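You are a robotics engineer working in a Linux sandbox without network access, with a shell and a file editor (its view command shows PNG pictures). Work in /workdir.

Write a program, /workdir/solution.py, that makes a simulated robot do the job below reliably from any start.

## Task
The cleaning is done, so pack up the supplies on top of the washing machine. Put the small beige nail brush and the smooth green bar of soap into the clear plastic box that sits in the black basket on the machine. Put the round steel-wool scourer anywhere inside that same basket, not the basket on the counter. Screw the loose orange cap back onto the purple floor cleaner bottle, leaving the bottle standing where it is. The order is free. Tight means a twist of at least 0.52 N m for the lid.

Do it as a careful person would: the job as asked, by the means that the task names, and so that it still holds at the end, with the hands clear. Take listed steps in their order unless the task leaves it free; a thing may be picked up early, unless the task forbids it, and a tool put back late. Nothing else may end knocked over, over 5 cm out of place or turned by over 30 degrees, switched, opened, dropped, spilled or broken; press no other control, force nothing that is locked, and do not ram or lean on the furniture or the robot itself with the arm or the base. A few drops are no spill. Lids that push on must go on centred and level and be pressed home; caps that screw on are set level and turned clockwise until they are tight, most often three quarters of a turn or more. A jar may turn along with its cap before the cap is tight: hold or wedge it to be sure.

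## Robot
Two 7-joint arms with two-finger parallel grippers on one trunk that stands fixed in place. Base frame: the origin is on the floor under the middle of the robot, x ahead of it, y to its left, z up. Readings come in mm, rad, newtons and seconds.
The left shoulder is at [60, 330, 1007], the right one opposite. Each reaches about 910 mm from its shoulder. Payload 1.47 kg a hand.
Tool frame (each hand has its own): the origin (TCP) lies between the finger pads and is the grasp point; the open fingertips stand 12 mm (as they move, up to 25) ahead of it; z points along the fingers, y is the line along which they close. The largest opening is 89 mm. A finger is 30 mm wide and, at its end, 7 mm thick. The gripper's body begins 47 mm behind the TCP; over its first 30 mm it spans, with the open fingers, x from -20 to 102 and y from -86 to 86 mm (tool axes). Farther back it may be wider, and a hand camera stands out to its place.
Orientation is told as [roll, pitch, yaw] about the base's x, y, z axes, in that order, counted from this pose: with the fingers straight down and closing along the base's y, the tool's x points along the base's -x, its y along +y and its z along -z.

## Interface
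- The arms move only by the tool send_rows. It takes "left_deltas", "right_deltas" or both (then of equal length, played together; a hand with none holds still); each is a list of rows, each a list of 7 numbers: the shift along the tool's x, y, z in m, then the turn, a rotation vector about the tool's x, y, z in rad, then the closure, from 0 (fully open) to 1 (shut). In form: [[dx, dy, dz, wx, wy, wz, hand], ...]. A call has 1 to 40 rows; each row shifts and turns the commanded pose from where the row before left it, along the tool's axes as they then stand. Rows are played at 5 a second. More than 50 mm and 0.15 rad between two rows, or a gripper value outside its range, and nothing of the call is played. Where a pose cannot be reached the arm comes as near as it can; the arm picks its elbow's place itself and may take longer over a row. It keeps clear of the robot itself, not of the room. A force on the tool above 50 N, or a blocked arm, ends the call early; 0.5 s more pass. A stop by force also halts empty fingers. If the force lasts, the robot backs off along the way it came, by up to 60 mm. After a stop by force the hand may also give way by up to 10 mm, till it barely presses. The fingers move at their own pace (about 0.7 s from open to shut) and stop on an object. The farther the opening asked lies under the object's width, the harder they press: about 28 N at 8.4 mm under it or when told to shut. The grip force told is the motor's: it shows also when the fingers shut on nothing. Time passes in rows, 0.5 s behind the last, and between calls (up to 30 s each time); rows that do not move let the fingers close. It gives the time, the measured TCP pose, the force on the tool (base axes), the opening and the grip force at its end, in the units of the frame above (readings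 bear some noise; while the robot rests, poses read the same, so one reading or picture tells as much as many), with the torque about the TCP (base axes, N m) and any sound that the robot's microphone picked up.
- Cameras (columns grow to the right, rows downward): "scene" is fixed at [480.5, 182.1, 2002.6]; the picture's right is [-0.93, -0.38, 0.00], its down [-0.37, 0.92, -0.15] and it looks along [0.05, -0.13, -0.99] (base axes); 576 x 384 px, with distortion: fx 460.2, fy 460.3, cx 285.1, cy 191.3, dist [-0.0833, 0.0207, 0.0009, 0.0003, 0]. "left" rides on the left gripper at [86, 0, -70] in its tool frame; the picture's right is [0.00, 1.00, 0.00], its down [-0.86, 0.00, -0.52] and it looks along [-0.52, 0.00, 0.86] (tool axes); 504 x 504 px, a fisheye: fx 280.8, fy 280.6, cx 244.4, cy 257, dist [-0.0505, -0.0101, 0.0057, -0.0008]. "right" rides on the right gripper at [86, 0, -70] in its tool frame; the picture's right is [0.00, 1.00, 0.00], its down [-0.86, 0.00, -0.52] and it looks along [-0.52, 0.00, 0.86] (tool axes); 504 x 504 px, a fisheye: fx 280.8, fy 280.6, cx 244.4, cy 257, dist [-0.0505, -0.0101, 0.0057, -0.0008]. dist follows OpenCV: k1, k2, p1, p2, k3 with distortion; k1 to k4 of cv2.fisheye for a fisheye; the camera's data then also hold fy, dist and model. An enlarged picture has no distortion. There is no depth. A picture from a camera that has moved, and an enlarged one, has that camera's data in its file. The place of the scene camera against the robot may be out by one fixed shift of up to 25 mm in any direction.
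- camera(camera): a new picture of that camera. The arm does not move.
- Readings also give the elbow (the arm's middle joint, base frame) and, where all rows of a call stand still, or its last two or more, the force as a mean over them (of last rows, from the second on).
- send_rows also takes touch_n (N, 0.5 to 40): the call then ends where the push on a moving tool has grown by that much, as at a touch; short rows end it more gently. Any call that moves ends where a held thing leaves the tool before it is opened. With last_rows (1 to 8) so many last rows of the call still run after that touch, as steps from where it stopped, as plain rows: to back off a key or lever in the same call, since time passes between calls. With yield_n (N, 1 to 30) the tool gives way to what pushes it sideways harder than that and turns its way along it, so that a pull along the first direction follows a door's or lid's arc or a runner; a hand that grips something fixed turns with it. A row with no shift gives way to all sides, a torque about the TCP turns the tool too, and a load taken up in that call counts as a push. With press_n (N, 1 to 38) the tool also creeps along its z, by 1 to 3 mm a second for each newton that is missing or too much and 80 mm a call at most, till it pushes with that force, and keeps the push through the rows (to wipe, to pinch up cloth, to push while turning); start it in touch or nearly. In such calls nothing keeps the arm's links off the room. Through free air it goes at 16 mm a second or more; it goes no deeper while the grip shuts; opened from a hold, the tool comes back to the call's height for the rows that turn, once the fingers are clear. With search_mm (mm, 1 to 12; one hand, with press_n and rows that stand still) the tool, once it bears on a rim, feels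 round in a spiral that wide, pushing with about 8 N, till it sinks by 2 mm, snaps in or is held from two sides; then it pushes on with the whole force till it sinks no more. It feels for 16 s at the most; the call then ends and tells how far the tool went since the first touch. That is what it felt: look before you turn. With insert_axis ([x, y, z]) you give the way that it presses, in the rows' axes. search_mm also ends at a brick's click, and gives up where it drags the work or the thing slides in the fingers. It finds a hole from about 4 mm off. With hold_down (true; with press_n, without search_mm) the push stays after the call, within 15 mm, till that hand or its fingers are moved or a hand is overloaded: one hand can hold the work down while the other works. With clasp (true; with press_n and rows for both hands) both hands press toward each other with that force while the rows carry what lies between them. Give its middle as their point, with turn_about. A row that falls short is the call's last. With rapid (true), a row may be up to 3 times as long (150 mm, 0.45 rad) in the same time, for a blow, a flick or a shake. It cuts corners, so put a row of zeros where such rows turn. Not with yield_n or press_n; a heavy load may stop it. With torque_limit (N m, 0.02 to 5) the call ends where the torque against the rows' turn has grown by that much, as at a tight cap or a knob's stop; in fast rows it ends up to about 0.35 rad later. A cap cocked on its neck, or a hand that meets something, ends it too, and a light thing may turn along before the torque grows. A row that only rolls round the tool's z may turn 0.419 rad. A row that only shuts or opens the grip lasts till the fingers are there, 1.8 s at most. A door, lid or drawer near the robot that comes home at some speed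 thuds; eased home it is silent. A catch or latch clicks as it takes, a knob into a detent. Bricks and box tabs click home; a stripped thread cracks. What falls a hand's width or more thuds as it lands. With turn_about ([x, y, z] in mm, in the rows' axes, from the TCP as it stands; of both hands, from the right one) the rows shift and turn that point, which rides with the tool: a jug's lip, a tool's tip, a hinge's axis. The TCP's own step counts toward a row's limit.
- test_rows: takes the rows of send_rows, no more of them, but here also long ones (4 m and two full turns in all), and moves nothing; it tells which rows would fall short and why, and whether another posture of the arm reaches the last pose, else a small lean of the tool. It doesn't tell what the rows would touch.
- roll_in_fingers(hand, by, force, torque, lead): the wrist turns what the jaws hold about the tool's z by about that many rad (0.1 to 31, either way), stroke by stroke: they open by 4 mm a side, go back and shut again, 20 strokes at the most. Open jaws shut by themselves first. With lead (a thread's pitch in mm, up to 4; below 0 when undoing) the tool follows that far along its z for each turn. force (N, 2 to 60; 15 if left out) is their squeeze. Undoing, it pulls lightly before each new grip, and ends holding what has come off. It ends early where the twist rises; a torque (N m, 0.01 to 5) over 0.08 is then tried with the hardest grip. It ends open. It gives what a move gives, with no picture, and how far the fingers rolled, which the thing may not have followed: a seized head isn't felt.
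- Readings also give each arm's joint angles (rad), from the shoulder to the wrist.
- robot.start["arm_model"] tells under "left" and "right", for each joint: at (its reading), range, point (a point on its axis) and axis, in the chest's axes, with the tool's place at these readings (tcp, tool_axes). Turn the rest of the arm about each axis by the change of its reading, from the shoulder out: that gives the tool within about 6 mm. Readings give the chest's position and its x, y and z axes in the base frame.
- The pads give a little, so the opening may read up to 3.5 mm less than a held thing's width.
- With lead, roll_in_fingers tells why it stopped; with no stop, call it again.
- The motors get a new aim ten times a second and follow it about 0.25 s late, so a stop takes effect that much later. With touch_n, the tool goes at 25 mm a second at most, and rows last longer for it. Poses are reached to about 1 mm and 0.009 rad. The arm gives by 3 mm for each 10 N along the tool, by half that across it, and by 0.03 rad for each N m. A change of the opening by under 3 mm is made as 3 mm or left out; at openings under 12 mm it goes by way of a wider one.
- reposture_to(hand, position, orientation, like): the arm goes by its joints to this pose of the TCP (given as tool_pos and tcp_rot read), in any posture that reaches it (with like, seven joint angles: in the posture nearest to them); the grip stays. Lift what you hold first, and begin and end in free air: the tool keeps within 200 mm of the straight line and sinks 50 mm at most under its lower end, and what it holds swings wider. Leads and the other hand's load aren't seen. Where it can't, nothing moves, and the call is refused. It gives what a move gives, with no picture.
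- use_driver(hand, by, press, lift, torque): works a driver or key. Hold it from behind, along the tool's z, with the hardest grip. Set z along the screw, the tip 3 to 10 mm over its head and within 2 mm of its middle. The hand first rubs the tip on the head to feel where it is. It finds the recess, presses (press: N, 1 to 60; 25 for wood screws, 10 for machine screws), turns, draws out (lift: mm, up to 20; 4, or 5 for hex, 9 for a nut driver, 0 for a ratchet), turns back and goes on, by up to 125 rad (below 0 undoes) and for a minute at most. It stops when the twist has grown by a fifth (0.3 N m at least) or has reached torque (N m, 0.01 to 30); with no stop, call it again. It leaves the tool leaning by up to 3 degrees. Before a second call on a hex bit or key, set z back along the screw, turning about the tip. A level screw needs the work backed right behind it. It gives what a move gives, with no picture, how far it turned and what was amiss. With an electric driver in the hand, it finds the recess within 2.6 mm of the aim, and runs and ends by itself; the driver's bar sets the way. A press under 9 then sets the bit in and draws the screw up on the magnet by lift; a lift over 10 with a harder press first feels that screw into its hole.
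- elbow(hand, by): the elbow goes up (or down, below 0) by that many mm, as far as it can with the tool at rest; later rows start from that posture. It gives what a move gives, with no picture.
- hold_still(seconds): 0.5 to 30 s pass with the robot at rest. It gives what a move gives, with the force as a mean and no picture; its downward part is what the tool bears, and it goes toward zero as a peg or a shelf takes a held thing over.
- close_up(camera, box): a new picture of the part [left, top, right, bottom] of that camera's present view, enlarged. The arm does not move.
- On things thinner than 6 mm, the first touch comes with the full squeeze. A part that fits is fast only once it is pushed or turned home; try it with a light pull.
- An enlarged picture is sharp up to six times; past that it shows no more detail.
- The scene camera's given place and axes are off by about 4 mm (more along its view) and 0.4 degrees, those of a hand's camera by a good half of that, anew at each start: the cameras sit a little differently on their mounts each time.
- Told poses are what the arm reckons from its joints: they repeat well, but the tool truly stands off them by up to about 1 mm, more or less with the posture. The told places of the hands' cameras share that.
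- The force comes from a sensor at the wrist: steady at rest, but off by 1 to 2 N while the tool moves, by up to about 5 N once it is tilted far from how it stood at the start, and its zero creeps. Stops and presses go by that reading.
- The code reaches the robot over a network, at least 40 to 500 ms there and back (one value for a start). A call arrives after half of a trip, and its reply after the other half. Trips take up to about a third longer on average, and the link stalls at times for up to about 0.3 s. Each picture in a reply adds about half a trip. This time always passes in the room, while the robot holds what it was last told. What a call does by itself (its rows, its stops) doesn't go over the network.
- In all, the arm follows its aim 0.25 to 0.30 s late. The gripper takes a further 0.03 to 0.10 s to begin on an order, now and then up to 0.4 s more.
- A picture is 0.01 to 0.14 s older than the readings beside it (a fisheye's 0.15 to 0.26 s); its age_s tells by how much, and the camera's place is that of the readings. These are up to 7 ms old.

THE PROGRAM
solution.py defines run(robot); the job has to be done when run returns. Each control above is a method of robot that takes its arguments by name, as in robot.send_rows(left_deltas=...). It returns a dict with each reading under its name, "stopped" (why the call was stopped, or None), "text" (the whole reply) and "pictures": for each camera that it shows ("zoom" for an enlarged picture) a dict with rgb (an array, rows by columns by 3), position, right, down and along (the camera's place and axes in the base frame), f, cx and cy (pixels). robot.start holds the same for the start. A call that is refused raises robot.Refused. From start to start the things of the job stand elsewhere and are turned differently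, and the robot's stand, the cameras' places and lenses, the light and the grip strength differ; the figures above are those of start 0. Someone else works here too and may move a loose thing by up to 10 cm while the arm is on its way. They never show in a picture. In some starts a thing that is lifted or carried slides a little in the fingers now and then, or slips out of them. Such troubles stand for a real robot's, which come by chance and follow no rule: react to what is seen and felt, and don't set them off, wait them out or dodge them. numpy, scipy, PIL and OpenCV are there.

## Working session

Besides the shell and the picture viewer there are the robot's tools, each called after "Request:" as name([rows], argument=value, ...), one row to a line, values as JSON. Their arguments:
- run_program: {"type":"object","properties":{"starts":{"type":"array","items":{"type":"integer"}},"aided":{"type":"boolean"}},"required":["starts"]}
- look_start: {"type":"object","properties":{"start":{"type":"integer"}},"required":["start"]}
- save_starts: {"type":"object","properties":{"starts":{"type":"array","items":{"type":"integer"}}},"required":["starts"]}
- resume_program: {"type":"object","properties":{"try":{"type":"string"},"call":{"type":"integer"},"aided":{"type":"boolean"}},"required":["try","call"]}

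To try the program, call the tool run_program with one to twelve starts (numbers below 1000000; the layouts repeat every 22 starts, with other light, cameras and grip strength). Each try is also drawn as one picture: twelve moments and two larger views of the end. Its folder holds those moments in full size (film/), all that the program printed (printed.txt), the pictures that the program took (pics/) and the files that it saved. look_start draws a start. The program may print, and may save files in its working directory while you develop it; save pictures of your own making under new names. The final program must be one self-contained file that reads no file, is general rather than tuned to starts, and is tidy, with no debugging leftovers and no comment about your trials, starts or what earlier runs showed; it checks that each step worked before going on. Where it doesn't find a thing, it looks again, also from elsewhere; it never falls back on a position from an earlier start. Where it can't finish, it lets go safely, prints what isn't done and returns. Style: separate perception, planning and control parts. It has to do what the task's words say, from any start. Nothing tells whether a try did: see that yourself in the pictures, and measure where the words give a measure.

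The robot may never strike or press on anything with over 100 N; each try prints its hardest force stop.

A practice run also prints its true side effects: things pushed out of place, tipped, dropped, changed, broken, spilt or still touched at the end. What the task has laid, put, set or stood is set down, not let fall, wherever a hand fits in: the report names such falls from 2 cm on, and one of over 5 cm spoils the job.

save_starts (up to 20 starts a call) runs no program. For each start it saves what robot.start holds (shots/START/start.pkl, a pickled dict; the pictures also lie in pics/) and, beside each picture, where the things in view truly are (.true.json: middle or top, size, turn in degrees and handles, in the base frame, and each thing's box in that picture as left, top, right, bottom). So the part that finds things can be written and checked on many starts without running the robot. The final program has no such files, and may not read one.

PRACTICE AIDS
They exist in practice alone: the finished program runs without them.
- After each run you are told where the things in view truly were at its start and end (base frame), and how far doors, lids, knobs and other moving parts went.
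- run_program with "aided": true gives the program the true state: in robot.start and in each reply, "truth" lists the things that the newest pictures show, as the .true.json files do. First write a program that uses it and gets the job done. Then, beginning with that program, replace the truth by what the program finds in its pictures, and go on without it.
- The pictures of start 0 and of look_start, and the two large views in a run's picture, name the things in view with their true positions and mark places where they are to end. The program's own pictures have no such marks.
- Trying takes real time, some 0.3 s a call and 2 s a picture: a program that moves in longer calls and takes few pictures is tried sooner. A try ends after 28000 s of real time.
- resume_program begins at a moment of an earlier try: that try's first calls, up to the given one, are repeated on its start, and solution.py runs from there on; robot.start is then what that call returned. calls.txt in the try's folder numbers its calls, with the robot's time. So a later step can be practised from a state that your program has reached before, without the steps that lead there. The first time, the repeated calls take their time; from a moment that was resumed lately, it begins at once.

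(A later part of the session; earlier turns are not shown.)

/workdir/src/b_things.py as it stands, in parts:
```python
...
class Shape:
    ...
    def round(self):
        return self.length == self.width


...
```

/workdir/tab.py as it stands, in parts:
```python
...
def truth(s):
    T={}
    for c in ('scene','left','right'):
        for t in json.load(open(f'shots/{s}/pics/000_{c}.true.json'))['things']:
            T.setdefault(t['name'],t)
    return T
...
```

```bash
cd /workdir; cat src/e4_bottle.py src/f1_control.py dev/aid.py dev/p2.py dev/cam.py dev/mont.py tab.py probe.sh
```

```text
# ======================================================================================
# Planning: holding the bottle
# ======================================================================================

SIDE_WRISTS = ((0.0, 1.4), (0.0, -0.6), (1.5, 1.0), (-1.5, 1.0), (2.6, 0.8), (-2.6, 0.8))


@dataclass
class Reach:
    """A way in to a tool pose: the posture to start from in free air, and the straight legs from there."""
    entry: np.ndarray
    stops: list
    final: np.ndarray
    cost: float


def plan_bottle_holds(space):
    """Ways to take the bottle by its flat sides, best first."""
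    bottle, arm = space.world.bottle, space.arm
    options = np.array(list(itertools.product((0, np.pi), np.radians((0, 12, 24, 36)), (0, 1), (120, 145))))
    side, dip, camera_up, height = options.T
    axes = np.where(camera_up[:, None, None] > 0, tool_axes(bottle.yaw + side + np.pi, np.pi / 2 - dip),
                    tool_axes(bottle.yaw + side, dip - np.pi / 2))
    short = 12 + 22 * np.sin(dip) ** 2
    position = bottle.point(-short * np.cos(side), 0, TOP_Z + height)
    index, q = arm.postures(position, axes, (0.0, -0.5, 0.5), SIDE_WRISTS)
    _, first = np.unique(np.round(q * 5), axis=0, return_index=True)
    index, q = index[first], q[first]
    position, axes = position[index], axes[index]
    balls, reaches = hand_balls(OPEN_WIDTH), []
    for back, up in ((85, 0), (60, 50), (25, 125)):
        outside = position - back * axes[..., 2] + up * Z
        path, good = arm.trace(q, [(outside, axes)])
        tools = arm.tool(path)
        gap = np.minimum(space.hand_gap(*tools, balls, ["bottle"]).min(1) - 12, space.arm_gap(path, balls).min(1))
        good &= (gap > 0) & (space.hand_gap(*tools, balls).min(1) > 1)
        cost = 40 / (gap + 10) + 0.5 * dip[index] + 0.004 * up + 0.3 / (np.abs(path[..., 5]).min(1) + 0.1)
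        reaches += [Reach(path[k, -1], [(position[k], axes[k])], q[k], cost[k]) for k in np.flatnonzero(good)]
    return sorted(reaches, key=lambda reach: reach.cost)


# ======================================================================================
# Control
# ======================================================================================

class Trouble(Exception):
    """A step did not go as planned."""


class Body:
    """The robot's controls, with its latest readings."""

    def __init__(self, robot):
        self.robot = robot
        self.readings = dict(robot.start)
        self.arms = {hand: Arm(robot.start, hand) for hand in HANDS}
        self.closure = dict.fromkeys(HANDS, 0.0)

    def call(self, control, **arguments):
        try:
            reply = getattr(self.robot, control)(**arguments)
        except self.robot.Refused as refusal:
            raise Trouble(f"{control} was refused: {refusal}") from None
        self.readings.update(reply)
        return reply

    def pose(self, hand):
        axes = Rotation.from_euler("xyz", self.readings[f"{hand}_tcp_rot"]).as_matrix() @ FINGERS_DOWN
        return np.array(self.readings[f"{hand}_tool_pos"], float), axes

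    def joints(self, hand):
        return np.array(self.readings[f"{hand}_joint angles"], float)

    def width(self, hand):
        return float(self.readings[f"{hand}_gripper_width"])

    def force(self, hand):
        return np.array(self.readings[f"{hand}_wrist_force"], float)

    def balls(self, hand):
        """Balls (centre, radius) that cover one arm and its gripper as they stand."""
        gripper = coarse(hand_balls(self.width(hand)))
        centres = np.vstack([self.arms[hand].balls(self.joints(hand)), carried(gripper, *self.pose(hand))])
        return np.column_stack([centres, np.r_[ARM_BALLS[:, 4], gripper[:, 3]]])

    def send(self, hand, rows, **options):
        """Play rows; gives the reason if they were cut short."""
        for first in range(0, len(rows), 40):
            batch = [[float(value) for value in row] for row in rows[first:first + 40]]
            stopped = self.call("send_rows", **{f"{hand}_deltas": batch}, **options)["stopped"]
            if stopped:
                return stopped
        return None

    def glide(self, hand, stops, step=25.0, **options):
        """Move the tool in straight lines through the given poses; gives the reason if it was stopped."""
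        position, axes = self.pose(hand)
        rows = []
        for end, end_axes in stops:
            spin = axes.T @ rotation_between(axes, end_axes)
            count = int(np.ceil(max(np.linalg.norm(end - position) / step, np.linalg.norm(spin) / 0.12, 1)))
            for _ in range(count):
                rows.append([*(axes.T @ (end - position) / count / 1000), *(spin / count), self.closure[hand]])
                axes = axes @ Rotation.from_rotvec(spin / count).as_matrix()
            position = end
        return self.send(hand, rows, **options)

    def shift(self, hand, by, **options):
        position, axes = self.pose(hand)
        return self.glide(hand, [(position + by, axes)], **options)

    def set_opening(self, hand, width):
        self.closure[hand] = float(np.clip(1 - width / OPEN_WIDTH, 0, 1))
        return self.send(hand, [[0, 0, 0, 0, 0, 0, self.closure[hand]]])

    def repose(self, hand, q):
        """Go to a posture by the joints; gives the reason if it was stopped."""
        position, axes = self.arms[hand].tool(q)
        return self.call("reposture_to", hand=hand, position=position.tolist(), orientation=roll_pitch_yaw(axes),
                         like=q.tolist())["stopped"]


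# ---- dev aids
import pickle, time as _time
np.set_printoptions(precision=2, suppress=True, linewidth=160)
NAMES={'soap':'bar of soap','brush':'nail brush','scourer':'steel scourer','cap':'lid','box':'clear box','basket':'spare basket','bottle':'cleaner bottle'}
def true_of(truth,name):
    for t in truth:
        if t['name']==NAMES[name]:
            c=t.get('centre',t.get('top')); return Place(c[0],c[1],np.radians(t['yaw']))
def true_world(truth):
    b=true_of(truth,'brush'); yaw=b.yaw-np.pi/2
    m=Place(b.x,b.y,yaw).shifted(625-690,22+210)
    w=World(m,true_of(truth,'box'),true_of(truth,'basket'),true_of(truth,'bottle'))
    if w.basket.local(w.box.xy)[1]>0: w.basket=w.basket.shifted(0,0,np.pi)
    for n in SHAPES:
        p=true_of(truth,n)
        if p: w.things[n]=p
    if 'cap' not in w.things: w.things['cap']=m.shifted(400-625,60-22)
    return w
def dump(name,o): pickle.dump(o,open(name+'.pkl','wb'))
def other(h): return 'left' if h=='right' else 'right'
WRISTS=((0,1.4),(0,-.6),(1.5,1.),(-1.5,1.),(2.6,.8),(-2.6,.8))
def goto(body,w,h,p,R,balls=None,wrists=WRISTS,clearance=28):
    sp=Space(w,body.arms[h],body.balls(other(h))); balls=hand_balls(body.width(h)) if balls is None else balls
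    i,q=sp.arm.postures(np.array([p],float),np.array([R]),wrists=wrists)
    if not len(q): print('no ik',h,p); return False
    g=sp.arm_gap(q,balls); q=q[g>0]
    if not len(q): print('no clear',h,p,g); return False
    q=q[np.argsort(joint_distance(body.joints(h),q))]
    for c in q[:3]:
        t=_time.time(); r=sp.route(body.joints(h),c,balls,clearance)
        if r is None: print('no route'); continue
        for v in r:
            t0=body.readings['time_s']; q0=body.joints(h); s=body.repose(h,v)
            print('repose',h,s,'dt %.1f'%(body.readings['time_s']-t0),'dq',v-q0,'err',body.joints(h)-v,body.pose(h)[0]-sp.arm.tool(v)[0])
        return True
    return False
import numpy as np, cv2, pickle, json
class Cam:
    def __init__(s,p):
        s.rgb=p.get('rgb'); s.o=np.array(p['position'],float)
        A=np.array([p['right'],p['down'],p['along']],float); U,_,V=np.linalg.svd(A); s.A=U@V
        s.f=np.array([p['f'],p.get('fy',p['f'])]); s.c=np.array([p['cx'],p['cy']]); s.model=p.get('model'); s.d=np.array(p.get('dist',[0]*5),float)
    def proj(s,P):
        P=np.asarray(P,float); v=(P-s.o)@s.A.T
        if s.model=='fisheye':
            r=np.hypot(v[...,0],v[...,1])+1e-9; t=np.arctan2(r,v[...,2]); k=s.d
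            td=t*(1+t**2*(k[0]+t**2*(k[1]+t**2*(k[2]+t**2*k[3])))); n=v[...,:2]*(td/r)[...,None]
        else:
            n=v[...,:2]/np.maximum(v[...,2:],1e-6)
            if s.model:
                k1,k2,p1,p2,k3=s.d; x,y=n[...,0],n[...,1]; r2=x*x+y*y; g=1+r2*(k1+r2*(k2+r2*k3))
                n=np.stack([x*g+2*p1*x*y+p2*(r2+2*x*x),y*g+p1*(r2+2*y*y)+2*p2*x*y],-1)
        return n*s.f+s.c
    def ray(s,uv):
        uv=np.asarray(uv,float); n=((uv-s.c)/s.f).reshape(-1,2)
        if s.model=='fisheye':
            td=np.linalg.norm(n,axis=1)+1e-12; t=td.copy(); k=s.d
            for _ in range(8): t=td/(1+t**2*(k[0]+t**2*(k[1]+t**2*(k[2]+t**2*k[3]))))
            v=np.c_[n*(np.sin(t)/td)[:,None],np.cos(t)]
        else:
            if s.model: n=cv2.undistortPoints(n.reshape(-1,1,2),np.eye(3),s.d).reshape(-1,2)
            v=np.c_[n,np.ones(len(n))]; v/=np.linalg.norm(v,axis=1)[:,None]
        return (v@s.A).reshape(uv.shape[:-1]+(3,))
    def onz(s,uv,z):
        r=s.ray(uv); return s.o+r*((z-s.o[2])/r[...,2:])
    def ortho(s,x0,x1,y0,y1,z,res=1.):
        # rows: x decreasing, cols: y decreasing
        X,Y=np.meshgrid(np.arange(x1,x0,-res),np.arange(y1,y0,-res),indexing='ij')
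        uv=s.proj(np.stack([X,Y,np.full_like(X,z,dtype=float)],-1)).astype(np.float32)
        return cv2.remap(s.rgb,uv[...,0],uv[...,1],cv2.INTER_LINEAR)
def tri(rays):
    A=np.zeros((3,3));b=np.zeros(3)
    for o,d in rays:
        M=np.eye(3)-np.outer(d,d);A+=M;b+=M@o
    p=np.linalg.solve(A,b); return p,[round(float(np.linalg.norm(np.cross(p-o,d))),1) for o,d in rays]
def shot(s): return pickle.load(open(f'/workdir/shots/{s}/start.pkl','rb'))
def show(body,h,tag,rep=None):
    r=body.readings; p,R=body.pose(h)
    print(tag,'t',r['time_s'],p,r[h+'_tcp_rot'],'F',r[h+'_wrist_force'],'T',r[h+'_ft_torque'],'w',r[h+'_gripper_width'],r[h+'_finger_force'],'q7',r[h+'_joint angles'][6],'|',r['stopped'])
def extra(rep):
    print('   >>',[l for l in rep['text'].split('\n') if not (l.startswith(('left_','right_','chest','time_s')))])
def run(robot):
    body=Body(robot); w=true_world(robot.start['truth'])
    def zoom(h,name,pt,half):
        cam=Cam(robot.camera(camera=h)['pictures'][h]); u=cam.proj(pt)
        r=robot.close_up(camera=h,box=[int(np.clip(v,0,504)) for v in (u[0]-half,u[1]-half,u[0]+half,u[1]+half)]); r['st']={k:v for k,v in body.readings.items() if k!='pictures'}; dump(name,r)
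        nb=true_of(r['truth'],'bottle')
        if nb: w.bottle=nb
        print([(t['name'],t['centre'],t['yaw'],t['tilt']) for t in r['truth'] if t['name'] in ('lid','cleaner bottle')])
    b=w.bottle; c=w.things['cap']; L,Rr='left','right'
    R=tool_axes(np.pi/2+np.pi)
    R=tool_axes(0)
    goto(body,w,L,c.point(0,0,1130),R,wrists=((0,1.4),))
    dump('fingers',robot.close_up(camera=L,box=[110,270,390,450]))
    body.glide(L,[(c.point(0,0,950),R)]); zoom(L,'cap',c.point(0,0,870),60)
    body.set_opening(L,56)
    z=850+6+tip_reach(40)
    body.glide(L,[(c.point(0,0,z),R)],step=15); show(body,L,'down')
    body.set_opening(L,30); show(body,L,'grip')
    body.glide(L,[(c.point(0,0,1180),R)]); show(body,L,'up'); zoom(L,'held',body.pose(L)[0],70)
    w.things.pop('cap'); b=w.bottle
    R=tool_axes(np.pi)
    goto(body,w,L,b.point(0,0,1165),R,wrists=((0,1.4),))
    sp=Space(w,body.arms[Rr],body.balls(L)); r=plan_bottle_holds(sp)[0]
    for v in sp.route(body.joints(Rr),r.entry,hand_balls(89)): print(body.repose(Rr,v))
    print(body.glide(Rr,r.stops,step=12)); show(body,Rr,'in')
    body.set_opening(Rr,68); show(body,Rr,'68'); body.set_opening(Rr,54); show(body,Rr,'held')
    zoom(L,'neck',b.point(0,0,1085),70); zoom(Rr,'side',b.point(0,0,1100),80)
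    b=w.bottle
    body.glide(L,[(b.point(0,0,1135),R)]); body.call('hold_still',seconds=.5); show(body,L,'hover')
    body.glide(L,[(b.point(0,0,1080),R)],step=3,touch_n=4); show(body,L,'touch'); show(body,Rr,'holder')
    zoom(Rr,'side2',b.point(0,0,1100),60)
    rep=body.call('send_rows',left_deltas=[[0,0,0,0,0,0,body.closure[L]]]*5,press_n=8,search_mm=4); extra(rep); show(body,L,'search')
    zoom(Rr,'side3',b.point(0,0,1100),60)
    for k in range(3):
        rep=body.call('roll_in_fingers',hand=L,by=9,force=20,torque=.62,lead=3); extra(rep); show(body,L,'roll'); show(body,Rr,'holder')
        zoom(Rr,'side4%d'%k,b.point(0,0,1100),60)
        break
import numpy as np, cv2, pickle, json
class Cam:
    def __init__(s,p):
        s.rgb=p.get('rgb'); s.o=np.array(p['position'],float)
        A=np.array([p['right'],p['down'],p['along']],float); U,_,V=np.linalg.svd(A); s.A=U@V
        s.f=np.array([p['f'],p.get('fy',p['f'])]); s.c=np.array([p['cx'],p['cy']]); s.model=p.get('model'); s.d=np.array(p.get('dist',[0]*5),float)
    def proj(s,P):
        P=np.asarray(P,float); v=(P-s.o)@s.A.T
        if s.model=='fisheye':
            r=np.hypot(v[...,0],v[...,1])+1e-9; t=np.arctan2(r,v[...,2]); k=s.d
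            td=t*(1+t**2*(k[0]+t**2*(k[1]+t**2*(k[2]+t**2*k[3])))); n=v[...,:2]*(td/r)[...,None]
        else:
            n=v[...,:2]/np.maximum(v[...,2:],1e-6)
            if s.model:
                k1,k2,p1,p2,k3=s.d; x,y=n[...,0],n[...,1]; r2=x*x+y*y; g=1+r2*(k1+r2*(k2+r2*k3))
                n=np.stack([x*g+2*p1*x*y+p2*(r2+2*x*x),y*g+p1*(r2+2*y*y)+2*p2*x*y],-1)
        return n*s.f+s.c
    def ray(s,uv):
        uv=np.asarray(uv,float); n=((uv-s.c)/s.f).reshape(-1,2)
        if s.model=='fisheye':
            td=np.linalg.norm(n,axis=1)+1e-12; t=td.copy(); k=s.d
            for _ in range(8): t=td/(1+t**2*(k[0]+t**2*(k[1]+t**2*(k[2]+t**2*k[3]))))
            v=np.c_[n*(np.sin(t)/td)[:,None],np.cos(t)]
        else:
            if s.model: n=cv2.undistortPoints(n.reshape(-1,1,2),np.eye(3),s.d).reshape(-1,2)
            v=np.c_[n,np.ones(len(n))]; v/=np.linalg.norm(v,axis=1)[:,None]
        return (v@s.A).reshape(uv.shape[:-1]+(3,))
    def onz(s,uv,z):
        r=s.ray(uv); return s.o+r*((z-s.o[2])/r[...,2:])
    def ortho(s,x0,x1,y0,y1,z,res=1.):
        # rows: x decreasing, cols: y decreasing
        X,Y=np.meshgrid(np.arange(x1,x0,-res),np.arange(y1,y0,-res),indexing='ij')
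        uv=s.proj(np.stack([X,Y,np.full_like(X,z,dtype=float)],-1)).astype(np.float32)
        return cv2.remap(s.rgb,uv[...,0],uv[...,1],cv2.INTER_LINEAR)
def tri(rays):
    A=np.zeros((3,3));b=np.zeros(3)
    for o,d in rays:
        M=np.eye(3)-np.outer(d,d);A+=M;b+=M@o
    p=np.linalg.solve(A,b); return p,[round(float(np.linalg.norm(np.cross(p-o,d))),1) for o,d in rays]
def shot(s): return pickle.load(open(f'/workdir/shots/{s}/start.pkl','rb'))
import sys
from PIL import Image
def mont(out,files,cols=3,scale=1.0):
    ims=[Image.open(f).convert('RGB') for f in files]
    ims=[i.resize((int(i.width*scale),int(i.height*scale)),Image.LANCZOS) for i in ims]
    w=max(i.width for i in ims);h=max(i.height for i in ims)
    im=Image.new('RGB',(w*cols,h*((len(ims)+cols-1)//cols)))
    for k,i in enumerate(ims): im.paste(i,((k%cols)*w,(k//cols)*h))
    im.save(out)
if __name__=='__main__': mont(sys.argv[1],sys.argv[4:],int(sys.argv[2]),float(sys.argv[3]))
import json,pickle,numpy as np
def truth(s):
    T={}
    for c in ('scene','left','right'):
        for t in json.load(open(f'shots/{s}/pics/000_{c}.true.json'))['things']:
            T.setdefault(t['name'],t)
    return T
if __name__=='__main__':
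  names=set()
  for s in range(40):
    T=truth(s); names|=set(T)
  print(names)
  for n in sorted(names):
    print('==',n)
    for s in range(25):
        t=truth(s).get(n)
        if t: print(s,t.get('centre',t.get('top')),t.get('size'),t.get('yaw'),t.get('tilt'),t.get('foot_top_z'))
  for s in range(25):
    d=pickle.load(open(f'shots/{s}/start.pkl','rb'))
    print(s,d['left_tool_pos'],d['right_tool_pos'],d['left_tcp_rot'],d['right_tcp_rot'],d['chest position'],d['pictures']['scene']['position'],d['pictures']['scene']['f'])
#!/bin/bash
cd /workdir; cat $(ls src/*.py | grep -v z_run) dev/aid.py "$1" > solution.py; python3 -m py_compile solution.py
```

View /workdir/start0/pics/000_scene.png

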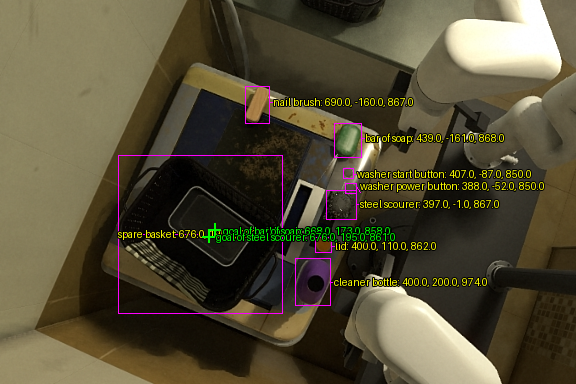

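```bash
cd /workdir; ls runs runs/008*; ls runs/008*/pics; cat dev/t5.py dev/t8.py; python3 dev/mont.py /tmp/m.png 4 0.85 $(for s in 0 1 2 3 4 5 6 7 8 9 10 11; do echo shots/$s/pics/000_scene.png; done)
```

```text
runs:
003_start0
004_start0
005_start18
006_start1
007_start2
008_start2

runs/008_start2:
calls.txt
cap.pkl
film
film.png
fingers.pkl
held.pkl
neck.pkl
pics
printed.txt
side.pkl
side2.pkl
side3.pkl
side40.pkl
solution.py
000_left.json
000_left.png
000_right.json
000_right.png
000_scene.json
000_scene.png
002_zoom.json
002_zoom.png
004_left.json
004_left.png
005_zoom.json
005_zoom.png
012_left.json
012_left.png
013_zoom.json
013_zoom.png
022_left.json
022_left.png
023_zoom.json
023_zoom.png
024_right.json
024_right.png
025_zoom.json
025_zoom.png
030_right.json
030_right.png
031_zoom.json
031_zoom.png
034_right.json
034_right.png
035_zoom.json
035_zoom.png
038_right.json
038_right.png
039_zoom.json
039_zoom.png
import sys; sys.path.insert(0,'dev')
from cam import *; from kin import *
from PIL import Image
def rect(c,ctr,yaw,z,hu,hv,res,g=20):
    V,U=np.meshgrid(np.arange(-hv,hv,res),np.arange(-hu,hu,res),indexing='ij')
    a=np.radians(yaw); P=np.stack([ctr[0]+U*np.cos(a)-V*np.sin(a),ctr[1]+U*np.sin(a)+V*np.cos(a),0*U+z],-1)
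    uv=c.proj(P).astype(np.float32); im=cv2.remap(c.rgb,uv[...,0],uv[...,1],cv2.INTER_CUBIC)
    im=(255*np.clip(im/200.,0,1)**.5).astype(np.uint8)
    for v in range(-(hv//g)*g,hv,g):
        y=int((v+hv)/res); im[y,::6]=(0,255,255); cv2.putText(im,str(v),(0,y),0,.35,(255,255,0))
    for u in range(-(hu//g)*g,hu,g):
        x=int((u+hu)/res); im[::6,x]=(0,255,255); cv2.putText(im,str(u),(x-12,10),0,.33,(255,255,0))
    return im
if __name__=='__main__':
    c=Cam(pickle.load(open('runs/003_start0/z0.pkl','rb'))['pictures']['zoom'])
    c2=Cam(pickle.load(open('runs/003_start0/l1z.pkl','rb'))['pictures']['zoom']); print(c2.o)
    a=rect(c,(676,195),167,996,205,145,.5);b=rect(c2,(676,195),167,856,205,145,.5)
    d=rect(c2,(668,173),167,920,102,72,.25,10);e=rect(c2,(668,173),167,858,102,72,.25,10)
    Image.fromarray(np.vstack([np.hstack([a,b])[:,:1632],np.hstack([d,e])])).save('pics/m.png')
import sys,json; sys.path.insert(0,'/workdir'); 
from solution import *
import tab, time
def arm_balls(arm,q,w):
    g=coarse(hand_balls(w)); return np.column_stack([np.vstack([arm.balls(q),carried(g,*arm.tool(q))]),np.r_[ARM_BALLS[:,4],g[:,3]]])
for s in range(22):
    st=shot(s); T=list(tab.truth(s).values()); w=true_world(T); w.things={}
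    class R: start=st
    body=Body(R); b=w.bottle
    sc,ho=('right','left') if s==21 else ('left','right')
    A=body.arms[sc]; 
    i,qs=A.postures(np.array([b.point(0,0,1095.)]),np.array([tool_axes(np.pi)]),swivels=(0,))
    i,qh=A.postures(np.array([b.point(0,0,1180.)]),np.array([tool_axes(np.pi)]),swivels=(0,))
    t=time.time()
    sp=Space(w,body.arms[ho],arm_balls(A,qh[0],40)); rs=plan_bottle_holds(sp); t=time.time()-t
    ok=[]
    for k,r in enumerate(rs[:60]):
        sp2=Space(w,A,arm_balls(body.arms[ho],r.final,62)); q=np.tile(qs[0],(13,1)); q[:,6]=np.linspace(-3,3,13)
        g=sp2.arm_gap(q,hand_balls(48)).min()
        if g>0: ok.append((k,g,r))
    print(s,round(np.degrees(b.yaw)),len(rs),len(ok),'%.1fs'%t,end=' ')
    if ok:
        k,g,r=ok[0]; p,R=r.stops[0]; print(k,'g %.0f c %.2f'%(g,r.cost),r.final,p,'z',R[:,2],'camz %.2f'%R[2,0],body.arms[ho].tool(r.entry)[0]-p)
    else: print()
```

View /tmp/m.png

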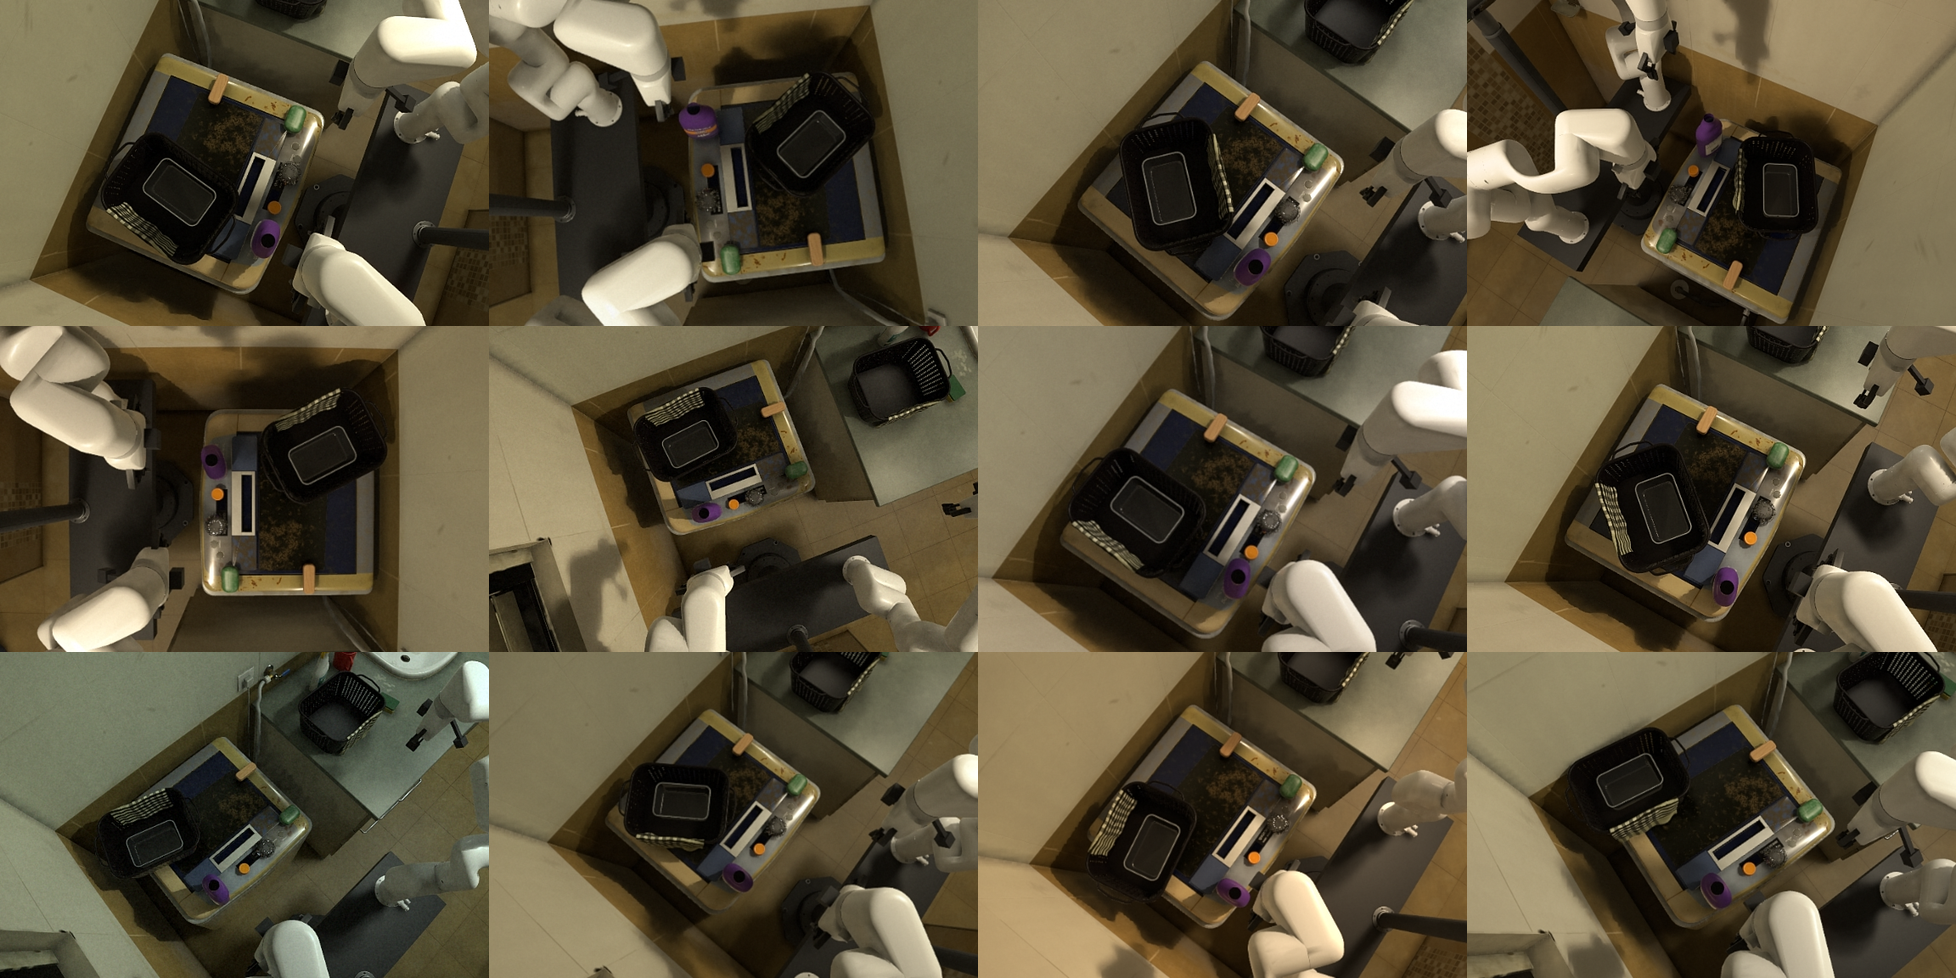

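```bash
cd /workdir; d=runs/008_start2/pics; python3 dev/mont.py /tmp/m.png 4 0.9 $d/002_zoom.png $d/004_left.png $d/005_zoom.png $d/012_left.png $d/013_zoom.png $d/022_left.png $d/023_zoom.png $d/024_right.png $d/025_zoom.png $d/031_zoom.png $d/035_zoom.png $d/039_zoom.png; cat $d/005_zoom.json; python3 -c "
from PIL import Image; print(Image.open('$d/005_zoom.png').size)"
```

```text
{"position": [363.8, 58.1, 1019.9], "right": [0.0021, 1.0, 0.005], "down": [0.8566, -0.0045, 0.516], "along": [0.5161, 0.0032, -0.8566], "f": 1132.6, "cx": 244.9, "cy": 278.0, "age_s": 0.197}(504, 504)
```

View /tmp/m.png

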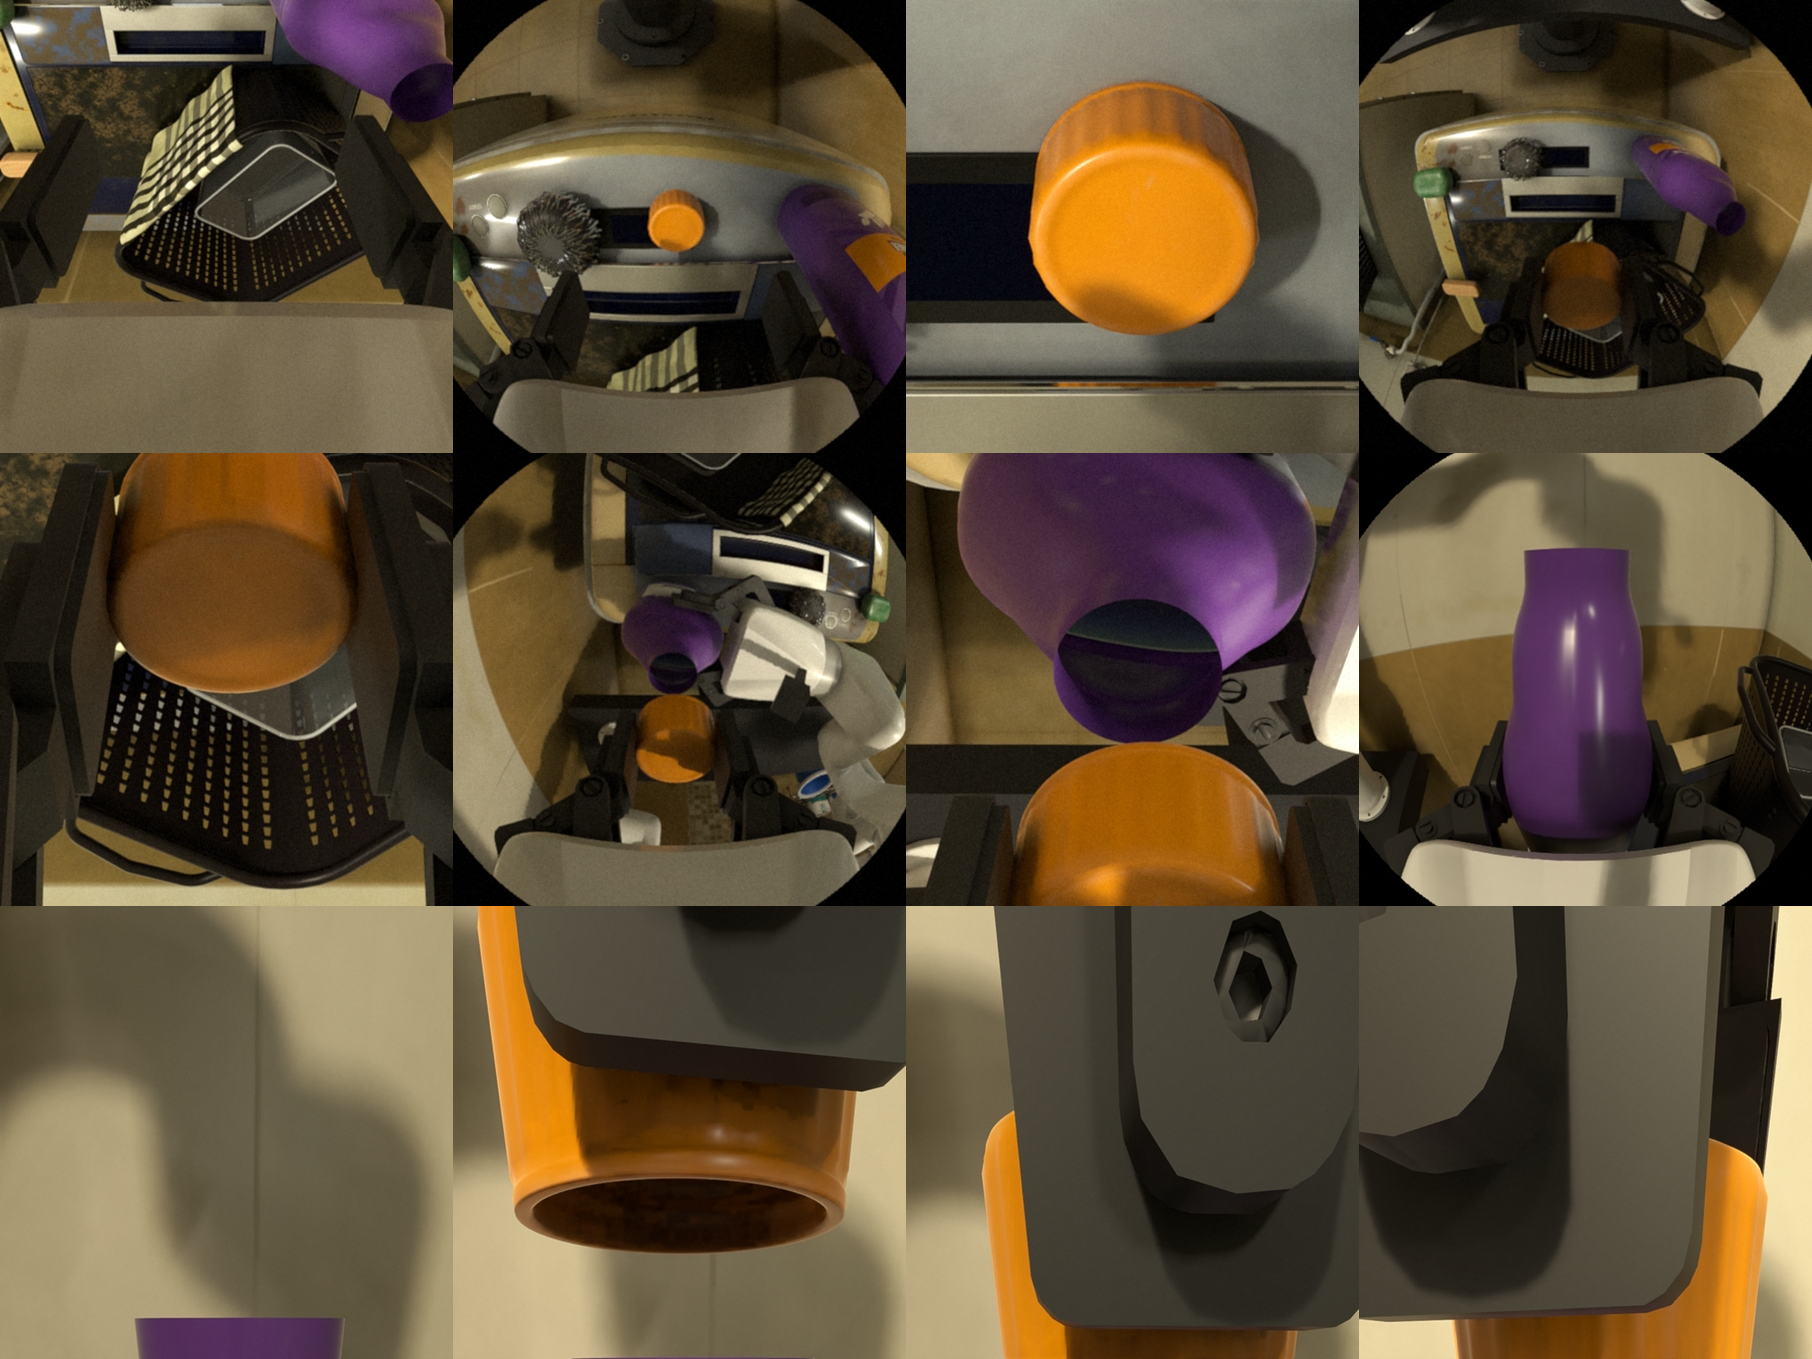

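```bash
cd /workdir; python3 - <<'E'
import tab,json,pickle
T=tab.truth(2)
for k,v in T.items(): print(v)
d=pickle.load(open('shots/2/start.pkl','rb')); print(d['arm_model']['left']['range']); print(d['pictures']['scene'].keys(), d['pictures']['left'].keys())
import numpy as np
for s in range(22):
    T=tab.truth(s)
    print(s,*[f"{n[:6]} {T[n]['centre']} {T[n]['yaw']} {T[n]['tilt']} |" for n in ('cleaner bottle','clear box','steel scourer') if n in T])
E
cat runs/008_start2/printed.txt | tail -30 | cut -c1-260
```

```text
{'name': 'nail brush', 'centre': [740.0, -210.0, 867.0], 'size': [95.0, 36.0, 34.0], 'yaw': 90.0, 'tilt': 0, 'foot_top_z': [850.0, 884.0], 'box': [302, 109, 333, 143]}
{'name': 'clear box', 'top': [756.0, 128.0, 858.0], 'size': [169.0, 99.0], 'yaw': -38.0}
{'name': 'bar of soap', 'centre': [489.0, -211.0, 868.0], 'size': [87.0, 57.0, 30.0], 'yaw': 92.0, 'tilt': 5, 'foot_top_z': [848.0, 887.0], 'box': [382, 168, 413, 202]}
{'name': 'steel scourer', 'centre': [460.0, -33.0, 867.0], 'size': [74.0, 74.0, 35.0], 'yaw': 0.0, 'tilt': 0, 'foot_top_z': [850.0, 885.0], 'box': [350, 234, 380, 264]}
{'name': 'spare basket', 'centre': [740.0, 110.0, 923.0], 'size': [383.0, 262.0, 146.0], 'yaw': -38.0, 'tilt': 0, 'foot_top_z': [850.0, 996.0], 'handles': [[593.0, 224.0, 992.0], [887.0, -3.0, 992.0]], 'box': [166, 132, 301, 302]}
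{'name': 'cleaner bottle', 'centre': [452.0, 157.0, 974.0], 'size': [100.0, 62.0, 248.0], 'yaw': -95.0, 'tilt': 0, 'foot_top_z': [850.0, 1098.0], 'box': [300, 292, 345, 337]}
{'name': 'washer power button', 'centre': [438.0, -102.0, 850.0], 'handles': [[438.0, -102.0, 852.0]], 'moves': 'slides', 'axis': [0.0, 0.0, -1.0], 'now': -0.0, 'shut_open': [0.0, 2.0], 'box': [382, 228, 393, 239]}
{'name': 'washer start button', 'centre': [457.0, -137.0, 850.0], 'handles': [[457.0, -137.0, 852.0]], 'moves': 'slides', 'axis': [0.0, 0.0, -1.0], 'now': -0.0, 'shut_open': [0.0, 2.0], 'box': [384, 212, 394, 223]}
{'name': 'lid', 'centre': [450.0, 60.0, 862.0], 'size': [40.0, 40.0, 24.0], 'yaw': 0.0, 'tilt': 0, 'foot_top_z': [850.0, 874.0], 'box': [336, 274, 354, 290]}
{'name': 'spare checked cloth', 'centre': [657.0, 21.0, 933.0], 'corners': [[591.0, 106.0, 895.0], [569.0, 79.0, 953.0], [738.0, -53.0, 985.0], [747.0, -24.0, 894.0]], 'top_z': 992.0, 'own_corners': [[572.0, 82.0, 861.0], [731.0, -41.0, 859.0], [747.0, -24.0, 894.0], [591.0, 106.0, 895.0]], 'lies_open': 0.17, 'box': [269, 158, 303, 258]}
[[-3.05433, 3.05433], [-2.02458, 2.05949], [-3.05433, 3.05433], [-0.05236, 3.15905], [-3.05433, 3.05433], [-1.65806, 3.10669], [-3.05433, 3.05433]]
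dict_keys(['position', 'right', 'down', 'along', 'f', 'cx', 'cy', 'fy', 'dist', 'model', 'age_s', 'rgb']) dict_keys(['position', 'right', 'down', 'along', 'f', 'cx', 'cy', 'fy', 'dist', 'model', 'age_s', 'rgb'])
repose left None dt 1.5 dq [-0.2   0.4   0.08  0.09  0.03 -0.48 -0.11] err [ 0.05  0.01 -0.04 -0.01 -0.    0.01  0.  ] [-0.  -0.4  0.1]
[('cleaner bottle', [451.0, 190.0, 974.0], -101.0, 0), ('lid', [450.0, 60.0, 862.0], 0.0, 0)]
down t 8.7 [450.   60.1 880.9] [-0.005, 0.0, 0.0] F [-0.1, -0.2, -0.1] T [0.04, -0.01, 0.0] w 56.2 0.0 q7 -2.541 | None
grip t 10.0 [450.   60.2 880.8] [-0.005, -0.002, 0.0] F [-0.2, -0.2, 0.0] T [0.04, -0.02, -0.01] w 39.2 23.1 q7 -2.541 | None
up t 13.2 [ 449.9   59.4 1179.4] [0.002, 0.004, 0.002] F [0.3, -0.3, -0.1] T [0.06, 0.04, 0.0] w 39.2 22.8 q7 -2.532 | None
[('cleaner bottle', [451.0, 190.0, 974.0], -101.0, 0), ('lid', [450.0, 59.0, 1161.0], 0.0, 0)]
repose left None dt 5.2 dq [-0.25 -0.24 -0.01  0.31 -0.   -0.08  2.88] err [ 0.03  0.   -0.03 -0.   -0.    0.    0.  ] [-0.  -0.3  0.1]
None
None
None
in t 25.8 [449.1 177.7 994.8] [1.037, 1.571, -0.728] F [0.8, 0.3, 0.0] T [0.01, 0.0, 0.13] w 88.9 0.1 q7 -2.674 | None
68 t 27.1 [450.  177.8 994.7] [1.045, 1.571, -0.721] F [0.8, 0.2, -0.1] T [0.01, 0.0, 0.12] w 68.0 0.0 q7 -2.674 | None
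held t 28.9 [449.3 177.8 995.1] [2.012, 1.569, 0.248] F [0.6, 0.2, 0.3] T [-0.18, -0.17, 0.13] w 60.5 26.4 q7 -2.676 | None
[('cleaner bottle', [451.0, 191.0, 974.0], -101.0, 0), ('lid', [450.0, 189.0, 1147.0], -180.0, 1)]
[('cleaner bottle', [451.0, 191.0, 974.0], -101.0, 0), ('lid', [450.0, 189.0, 1147.0], -180.0, 1)]
hover t 33.3 [ 451.3  191.4 1135.1] [-0.003, 0.003, 3.136] F [0.0, -0.4, 0.3] T [0.05, -0.01, 0.0] w 39.2 23.4 q7 0.342 | None
touch t 35.2 [ 451.3  191.5 1128.4] [-0.003, 0.003, 3.136] F [-0.5, -0.5, 1.1] T [0.01, -0.06, 0.0] w 39.2 22.7 q7 0.342 | stopped in row 5 (left hand): the force on the tool changed by as much as was asked; the commanded pose now lies on the row's line, as fa
holder t 35.2 [449.2 177.9 995. ] [2.009, 1.567, 0.242] F [1.1, 0.4, -0.3] T [-0.15, 0.0, 0.11] w 60.5 26.8 q7 -2.677 | stopped in row 5 (left hand): the force on the tool changed by as much as was asked; the commanded pose now lies on the row's line, as far a
[('cleaner bottle', [451.0, 191.0, 974.0], -101.0, 0), ('lid', [450.0, 191.0, 1110.0], 180.0, 0)]
   >> ["left joints allow a turn about the tool's z of: [3.491, -2.793]", 'the left tool went since the first touch: [1.4, -0.3, -17.4]', 'stopped in row 5 (left hand): it sank and bears again, or is held from two sides; the commanded pose is now the measured 
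search t 40.6 [ 453.4  191.  1111. ] [-0.004, 0.002, 3.135] F [-0.5, -0.2, 0.6] T [0.04, -0.01, -0.01] w 39.2 22.9 q7 0.34 | stopped in row 5 (left hand): it sank and bears again, or is held from two sides; the commanded pose is now the measured one
[('cleaner bottle', [452.0, 190.0, 974.0], -101.0, 0), ('lid', [452.0, 190.0, 1093.0], 180.0, 0)]
   >> ['fingers rolled: 4.485', 'strokes: 4', 'stopped: the twist at the wrist rose to the torque asked for']
roll t 67.9 [ 453.   190.2 1108.6] [-0.003, 0.007, 2.662] F [-0.2, -0.5, -0.2] T [0.07, -0.02, 0.0] w 58.3 0.1 q7 -0.141 | the twist at the wrist rose to the torque asked for
holder t 67.9 [449.4 177.9 995.1] [2.604, 1.571, 0.837] F [1.5, 2.5, -0.3] T [0.06, 0.02, 0.15] w 60.5 26.5 q7 -2.676 | the twist at the wrist rose to the torque asked for
[('cleaner bottle', [451.0, 189.0, 974.0], -104.0, 0), ('lid', [451.0, 189.0, 1090.0], -90.0, 0)]Traceback (most recent call last):
  File "<stdin>", line 8, in <module>
KeyError: 'centre'
```

```bash
cd /workdir; python3 - <<'E'
import tab,json,pickle,numpy as np
for s in range(22):
    T=tab.truth(s); b=T['spare basket']; c=T.get('spare checked cloth'); a=np.radians(b['yaw']); 
    def loc(p): d=np.array(p[:2])-b['centre'][:2]; return [round(d[0]*np.cos(a)+d[1]*np.sin(a)),round(-d[0]*np.sin(a)+d[1]*np.cos(a)),round(p[2])]
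    print(s,b['centre'][:2],b['yaw'],'box',loc(T['clear box']['top']),T['clear box']['yaw'],'| bottle',T['cleaner bottle']['centre'],T['cleaner bottle']['yaw'],T['cleaner bottle']['tilt'],'| sc',T['steel scourer']['centre'],T['steel scourer']['tilt'], [loc(p) for p in c['own_corners']] if c and s<4 else '')
E
```

```text
0 [676.0, 195.0] 167.0 box [3, 23, 858] 167.0 | bottle [400.0, 200.0, 974.0] -89.0 0 | sc [397.0, -1.0, 867.0] 0 
1 [700.0, 116.0] -143.0 box [2, 24, 858] -143.0 | bottle [394.0, 190.0, 975.0] 0.0 2 | sc [388.0, -30.0, 867.0] 0 [[-115, -126, 861], [86, -126, 859], [88, -103, 894], [-114, -95, 895]]
2 [740.0, 110.0] -38.0 box [2, 24, 858] -38.0 | bottle [452.0, 157.0, 974.0] -95.0 0 | sc [460.0, -33.0, 867.0] 0 [[-115, -125, 861], [86, -125, 859], [88, -101, 894], [-115, -95, 895]]
3 [693.0, 110.0] -66.0 box [2, 24, 858] -66.0 | bottle [409.0, 175.0, 974.0] -112.0 0 | sc [392.0, -47.0, 867.0] 0 [[-116, -125, 861], [84, -125, 859], [88, -103, 893], [-115, -94, 895]]
4 [714.0, 201.0] -153.0 box [2, 24, 858] -153.0 | bottle [396.0, 153.0, 974.0] 106.0 0 | sc [395.0, -39.0, 867.0] 0 
5 [788.0, 134.0] 96.0 box [2, 24, 858] 97.0 | bottle [505.0, 158.0, 974.0] 82.0 0 | sc [496.0, -23.0, 867.0] 0 
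6 [764.0, 141.0] 177.0 box [2, 24, 858] 177.0 | bottle [448.0, 151.0, 974.0] -71.0 0 | sc [451.0, -44.0, 867.0] 0 
7 [684.0, 122.0] 138.0 box [2, 23, 858] 139.0 | bottle [406.0, 219.0, 974.0] 108.0 0 | sc [400.0, -31.0, 867.0] 0 
8 [802.0, 240.0] 74.0 box [3, 24, 858] 74.0 | bottle [494.0, 190.0, 975.0] 0.0 2 | sc [503.0, -51.0, 867.0] 0 
9 [795.0, 126.0] -145.0 box [2, 24, 858] -145.0 | bottle [494.0, 190.0, 975.0] 0.0 2 | sc [501.0, -39.0, 867.0] 0 
10 [704.0, 282.0] 102.0 box [2, 24, 858] 102.0 | bottle [393.0, 244.0, 975.0] 3.0 2 | sc [400.0, -29.0, 869.0] 3 
11 [810.0, 215.0] -96.0 box [2, 25, 858] -96.0 | bottle [394.0, 190.0, 975.0] 0.0 2 | sc [383.0, -28.0, 867.0] 0 
12 [765.0, 164.0] 18.0 box [1, 24, 858] 18.0 | bottle [444.0, 209.0, 975.0] -3.0 2 | sc [452.0, 13.0, 867.0] 0 
13 [762.0, 247.0] 108.0 box [1, 24, 858] 108.0 | bottle [394.0, 190.0, 975.0] 0.0 2 | sc [410.0, -33.0, 867.0] 0 
14 [639.0, 125.0] 86.0 box [2, 24, 858] 86.0 | bottle [394.0, 190.0, 975.0] 0.0 2 | sc [401.0, -54.0, 867.0] 0 
15 [716.0, 121.0] 63.0 box [1, 24, 858] 63.0 | bottle [411.0, 195.0, 974.0] -79.0 0 | sc [412.0, -87.0, 869.0] 3 
16 [741.0, 112.0] -47.0 box [2, 24, 858] -47.0 | bottle [444.0, 190.0, 975.0] 0.0 2 | sc [450.0, -72.0, 869.0] 2 
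17 [746.0, 103.0] -26.0 box [2, 25, 858] -26.0 | bottle [451.0, 159.0, 974.0] 120.0 0 | sc [452.0, -70.0, 869.0] 2 
18 [806.0, 168.0] 47.0 box [2, 24, 858] 47.0 | bottle [512.0, 271.0, 974.0] -94.0 0 | sc [504.0, -11.0, 867.0] 0 
19 [767.0, 74.0] -10.0 box [2, 24, 858] -10.0 | bottle [444.0, 190.0, 975.0] 0.0 2 | sc [456.0, -50.0, 867.0] 0 
20 [766.0, 115.0] -59.0 box [2, 23, 858] -59.0 | bottle [443.0, 206.0, 974.0] 87.0 0 | sc [452.0, -51.0, 867.0] 0 
21 [705.0, -446.0] 155.0 box [2, 24, 858] 155.0 | bottle [520.0, -179.0, 975.0] -45.0 2 | sc [366.0, -355.0, 867.0] 0 
```

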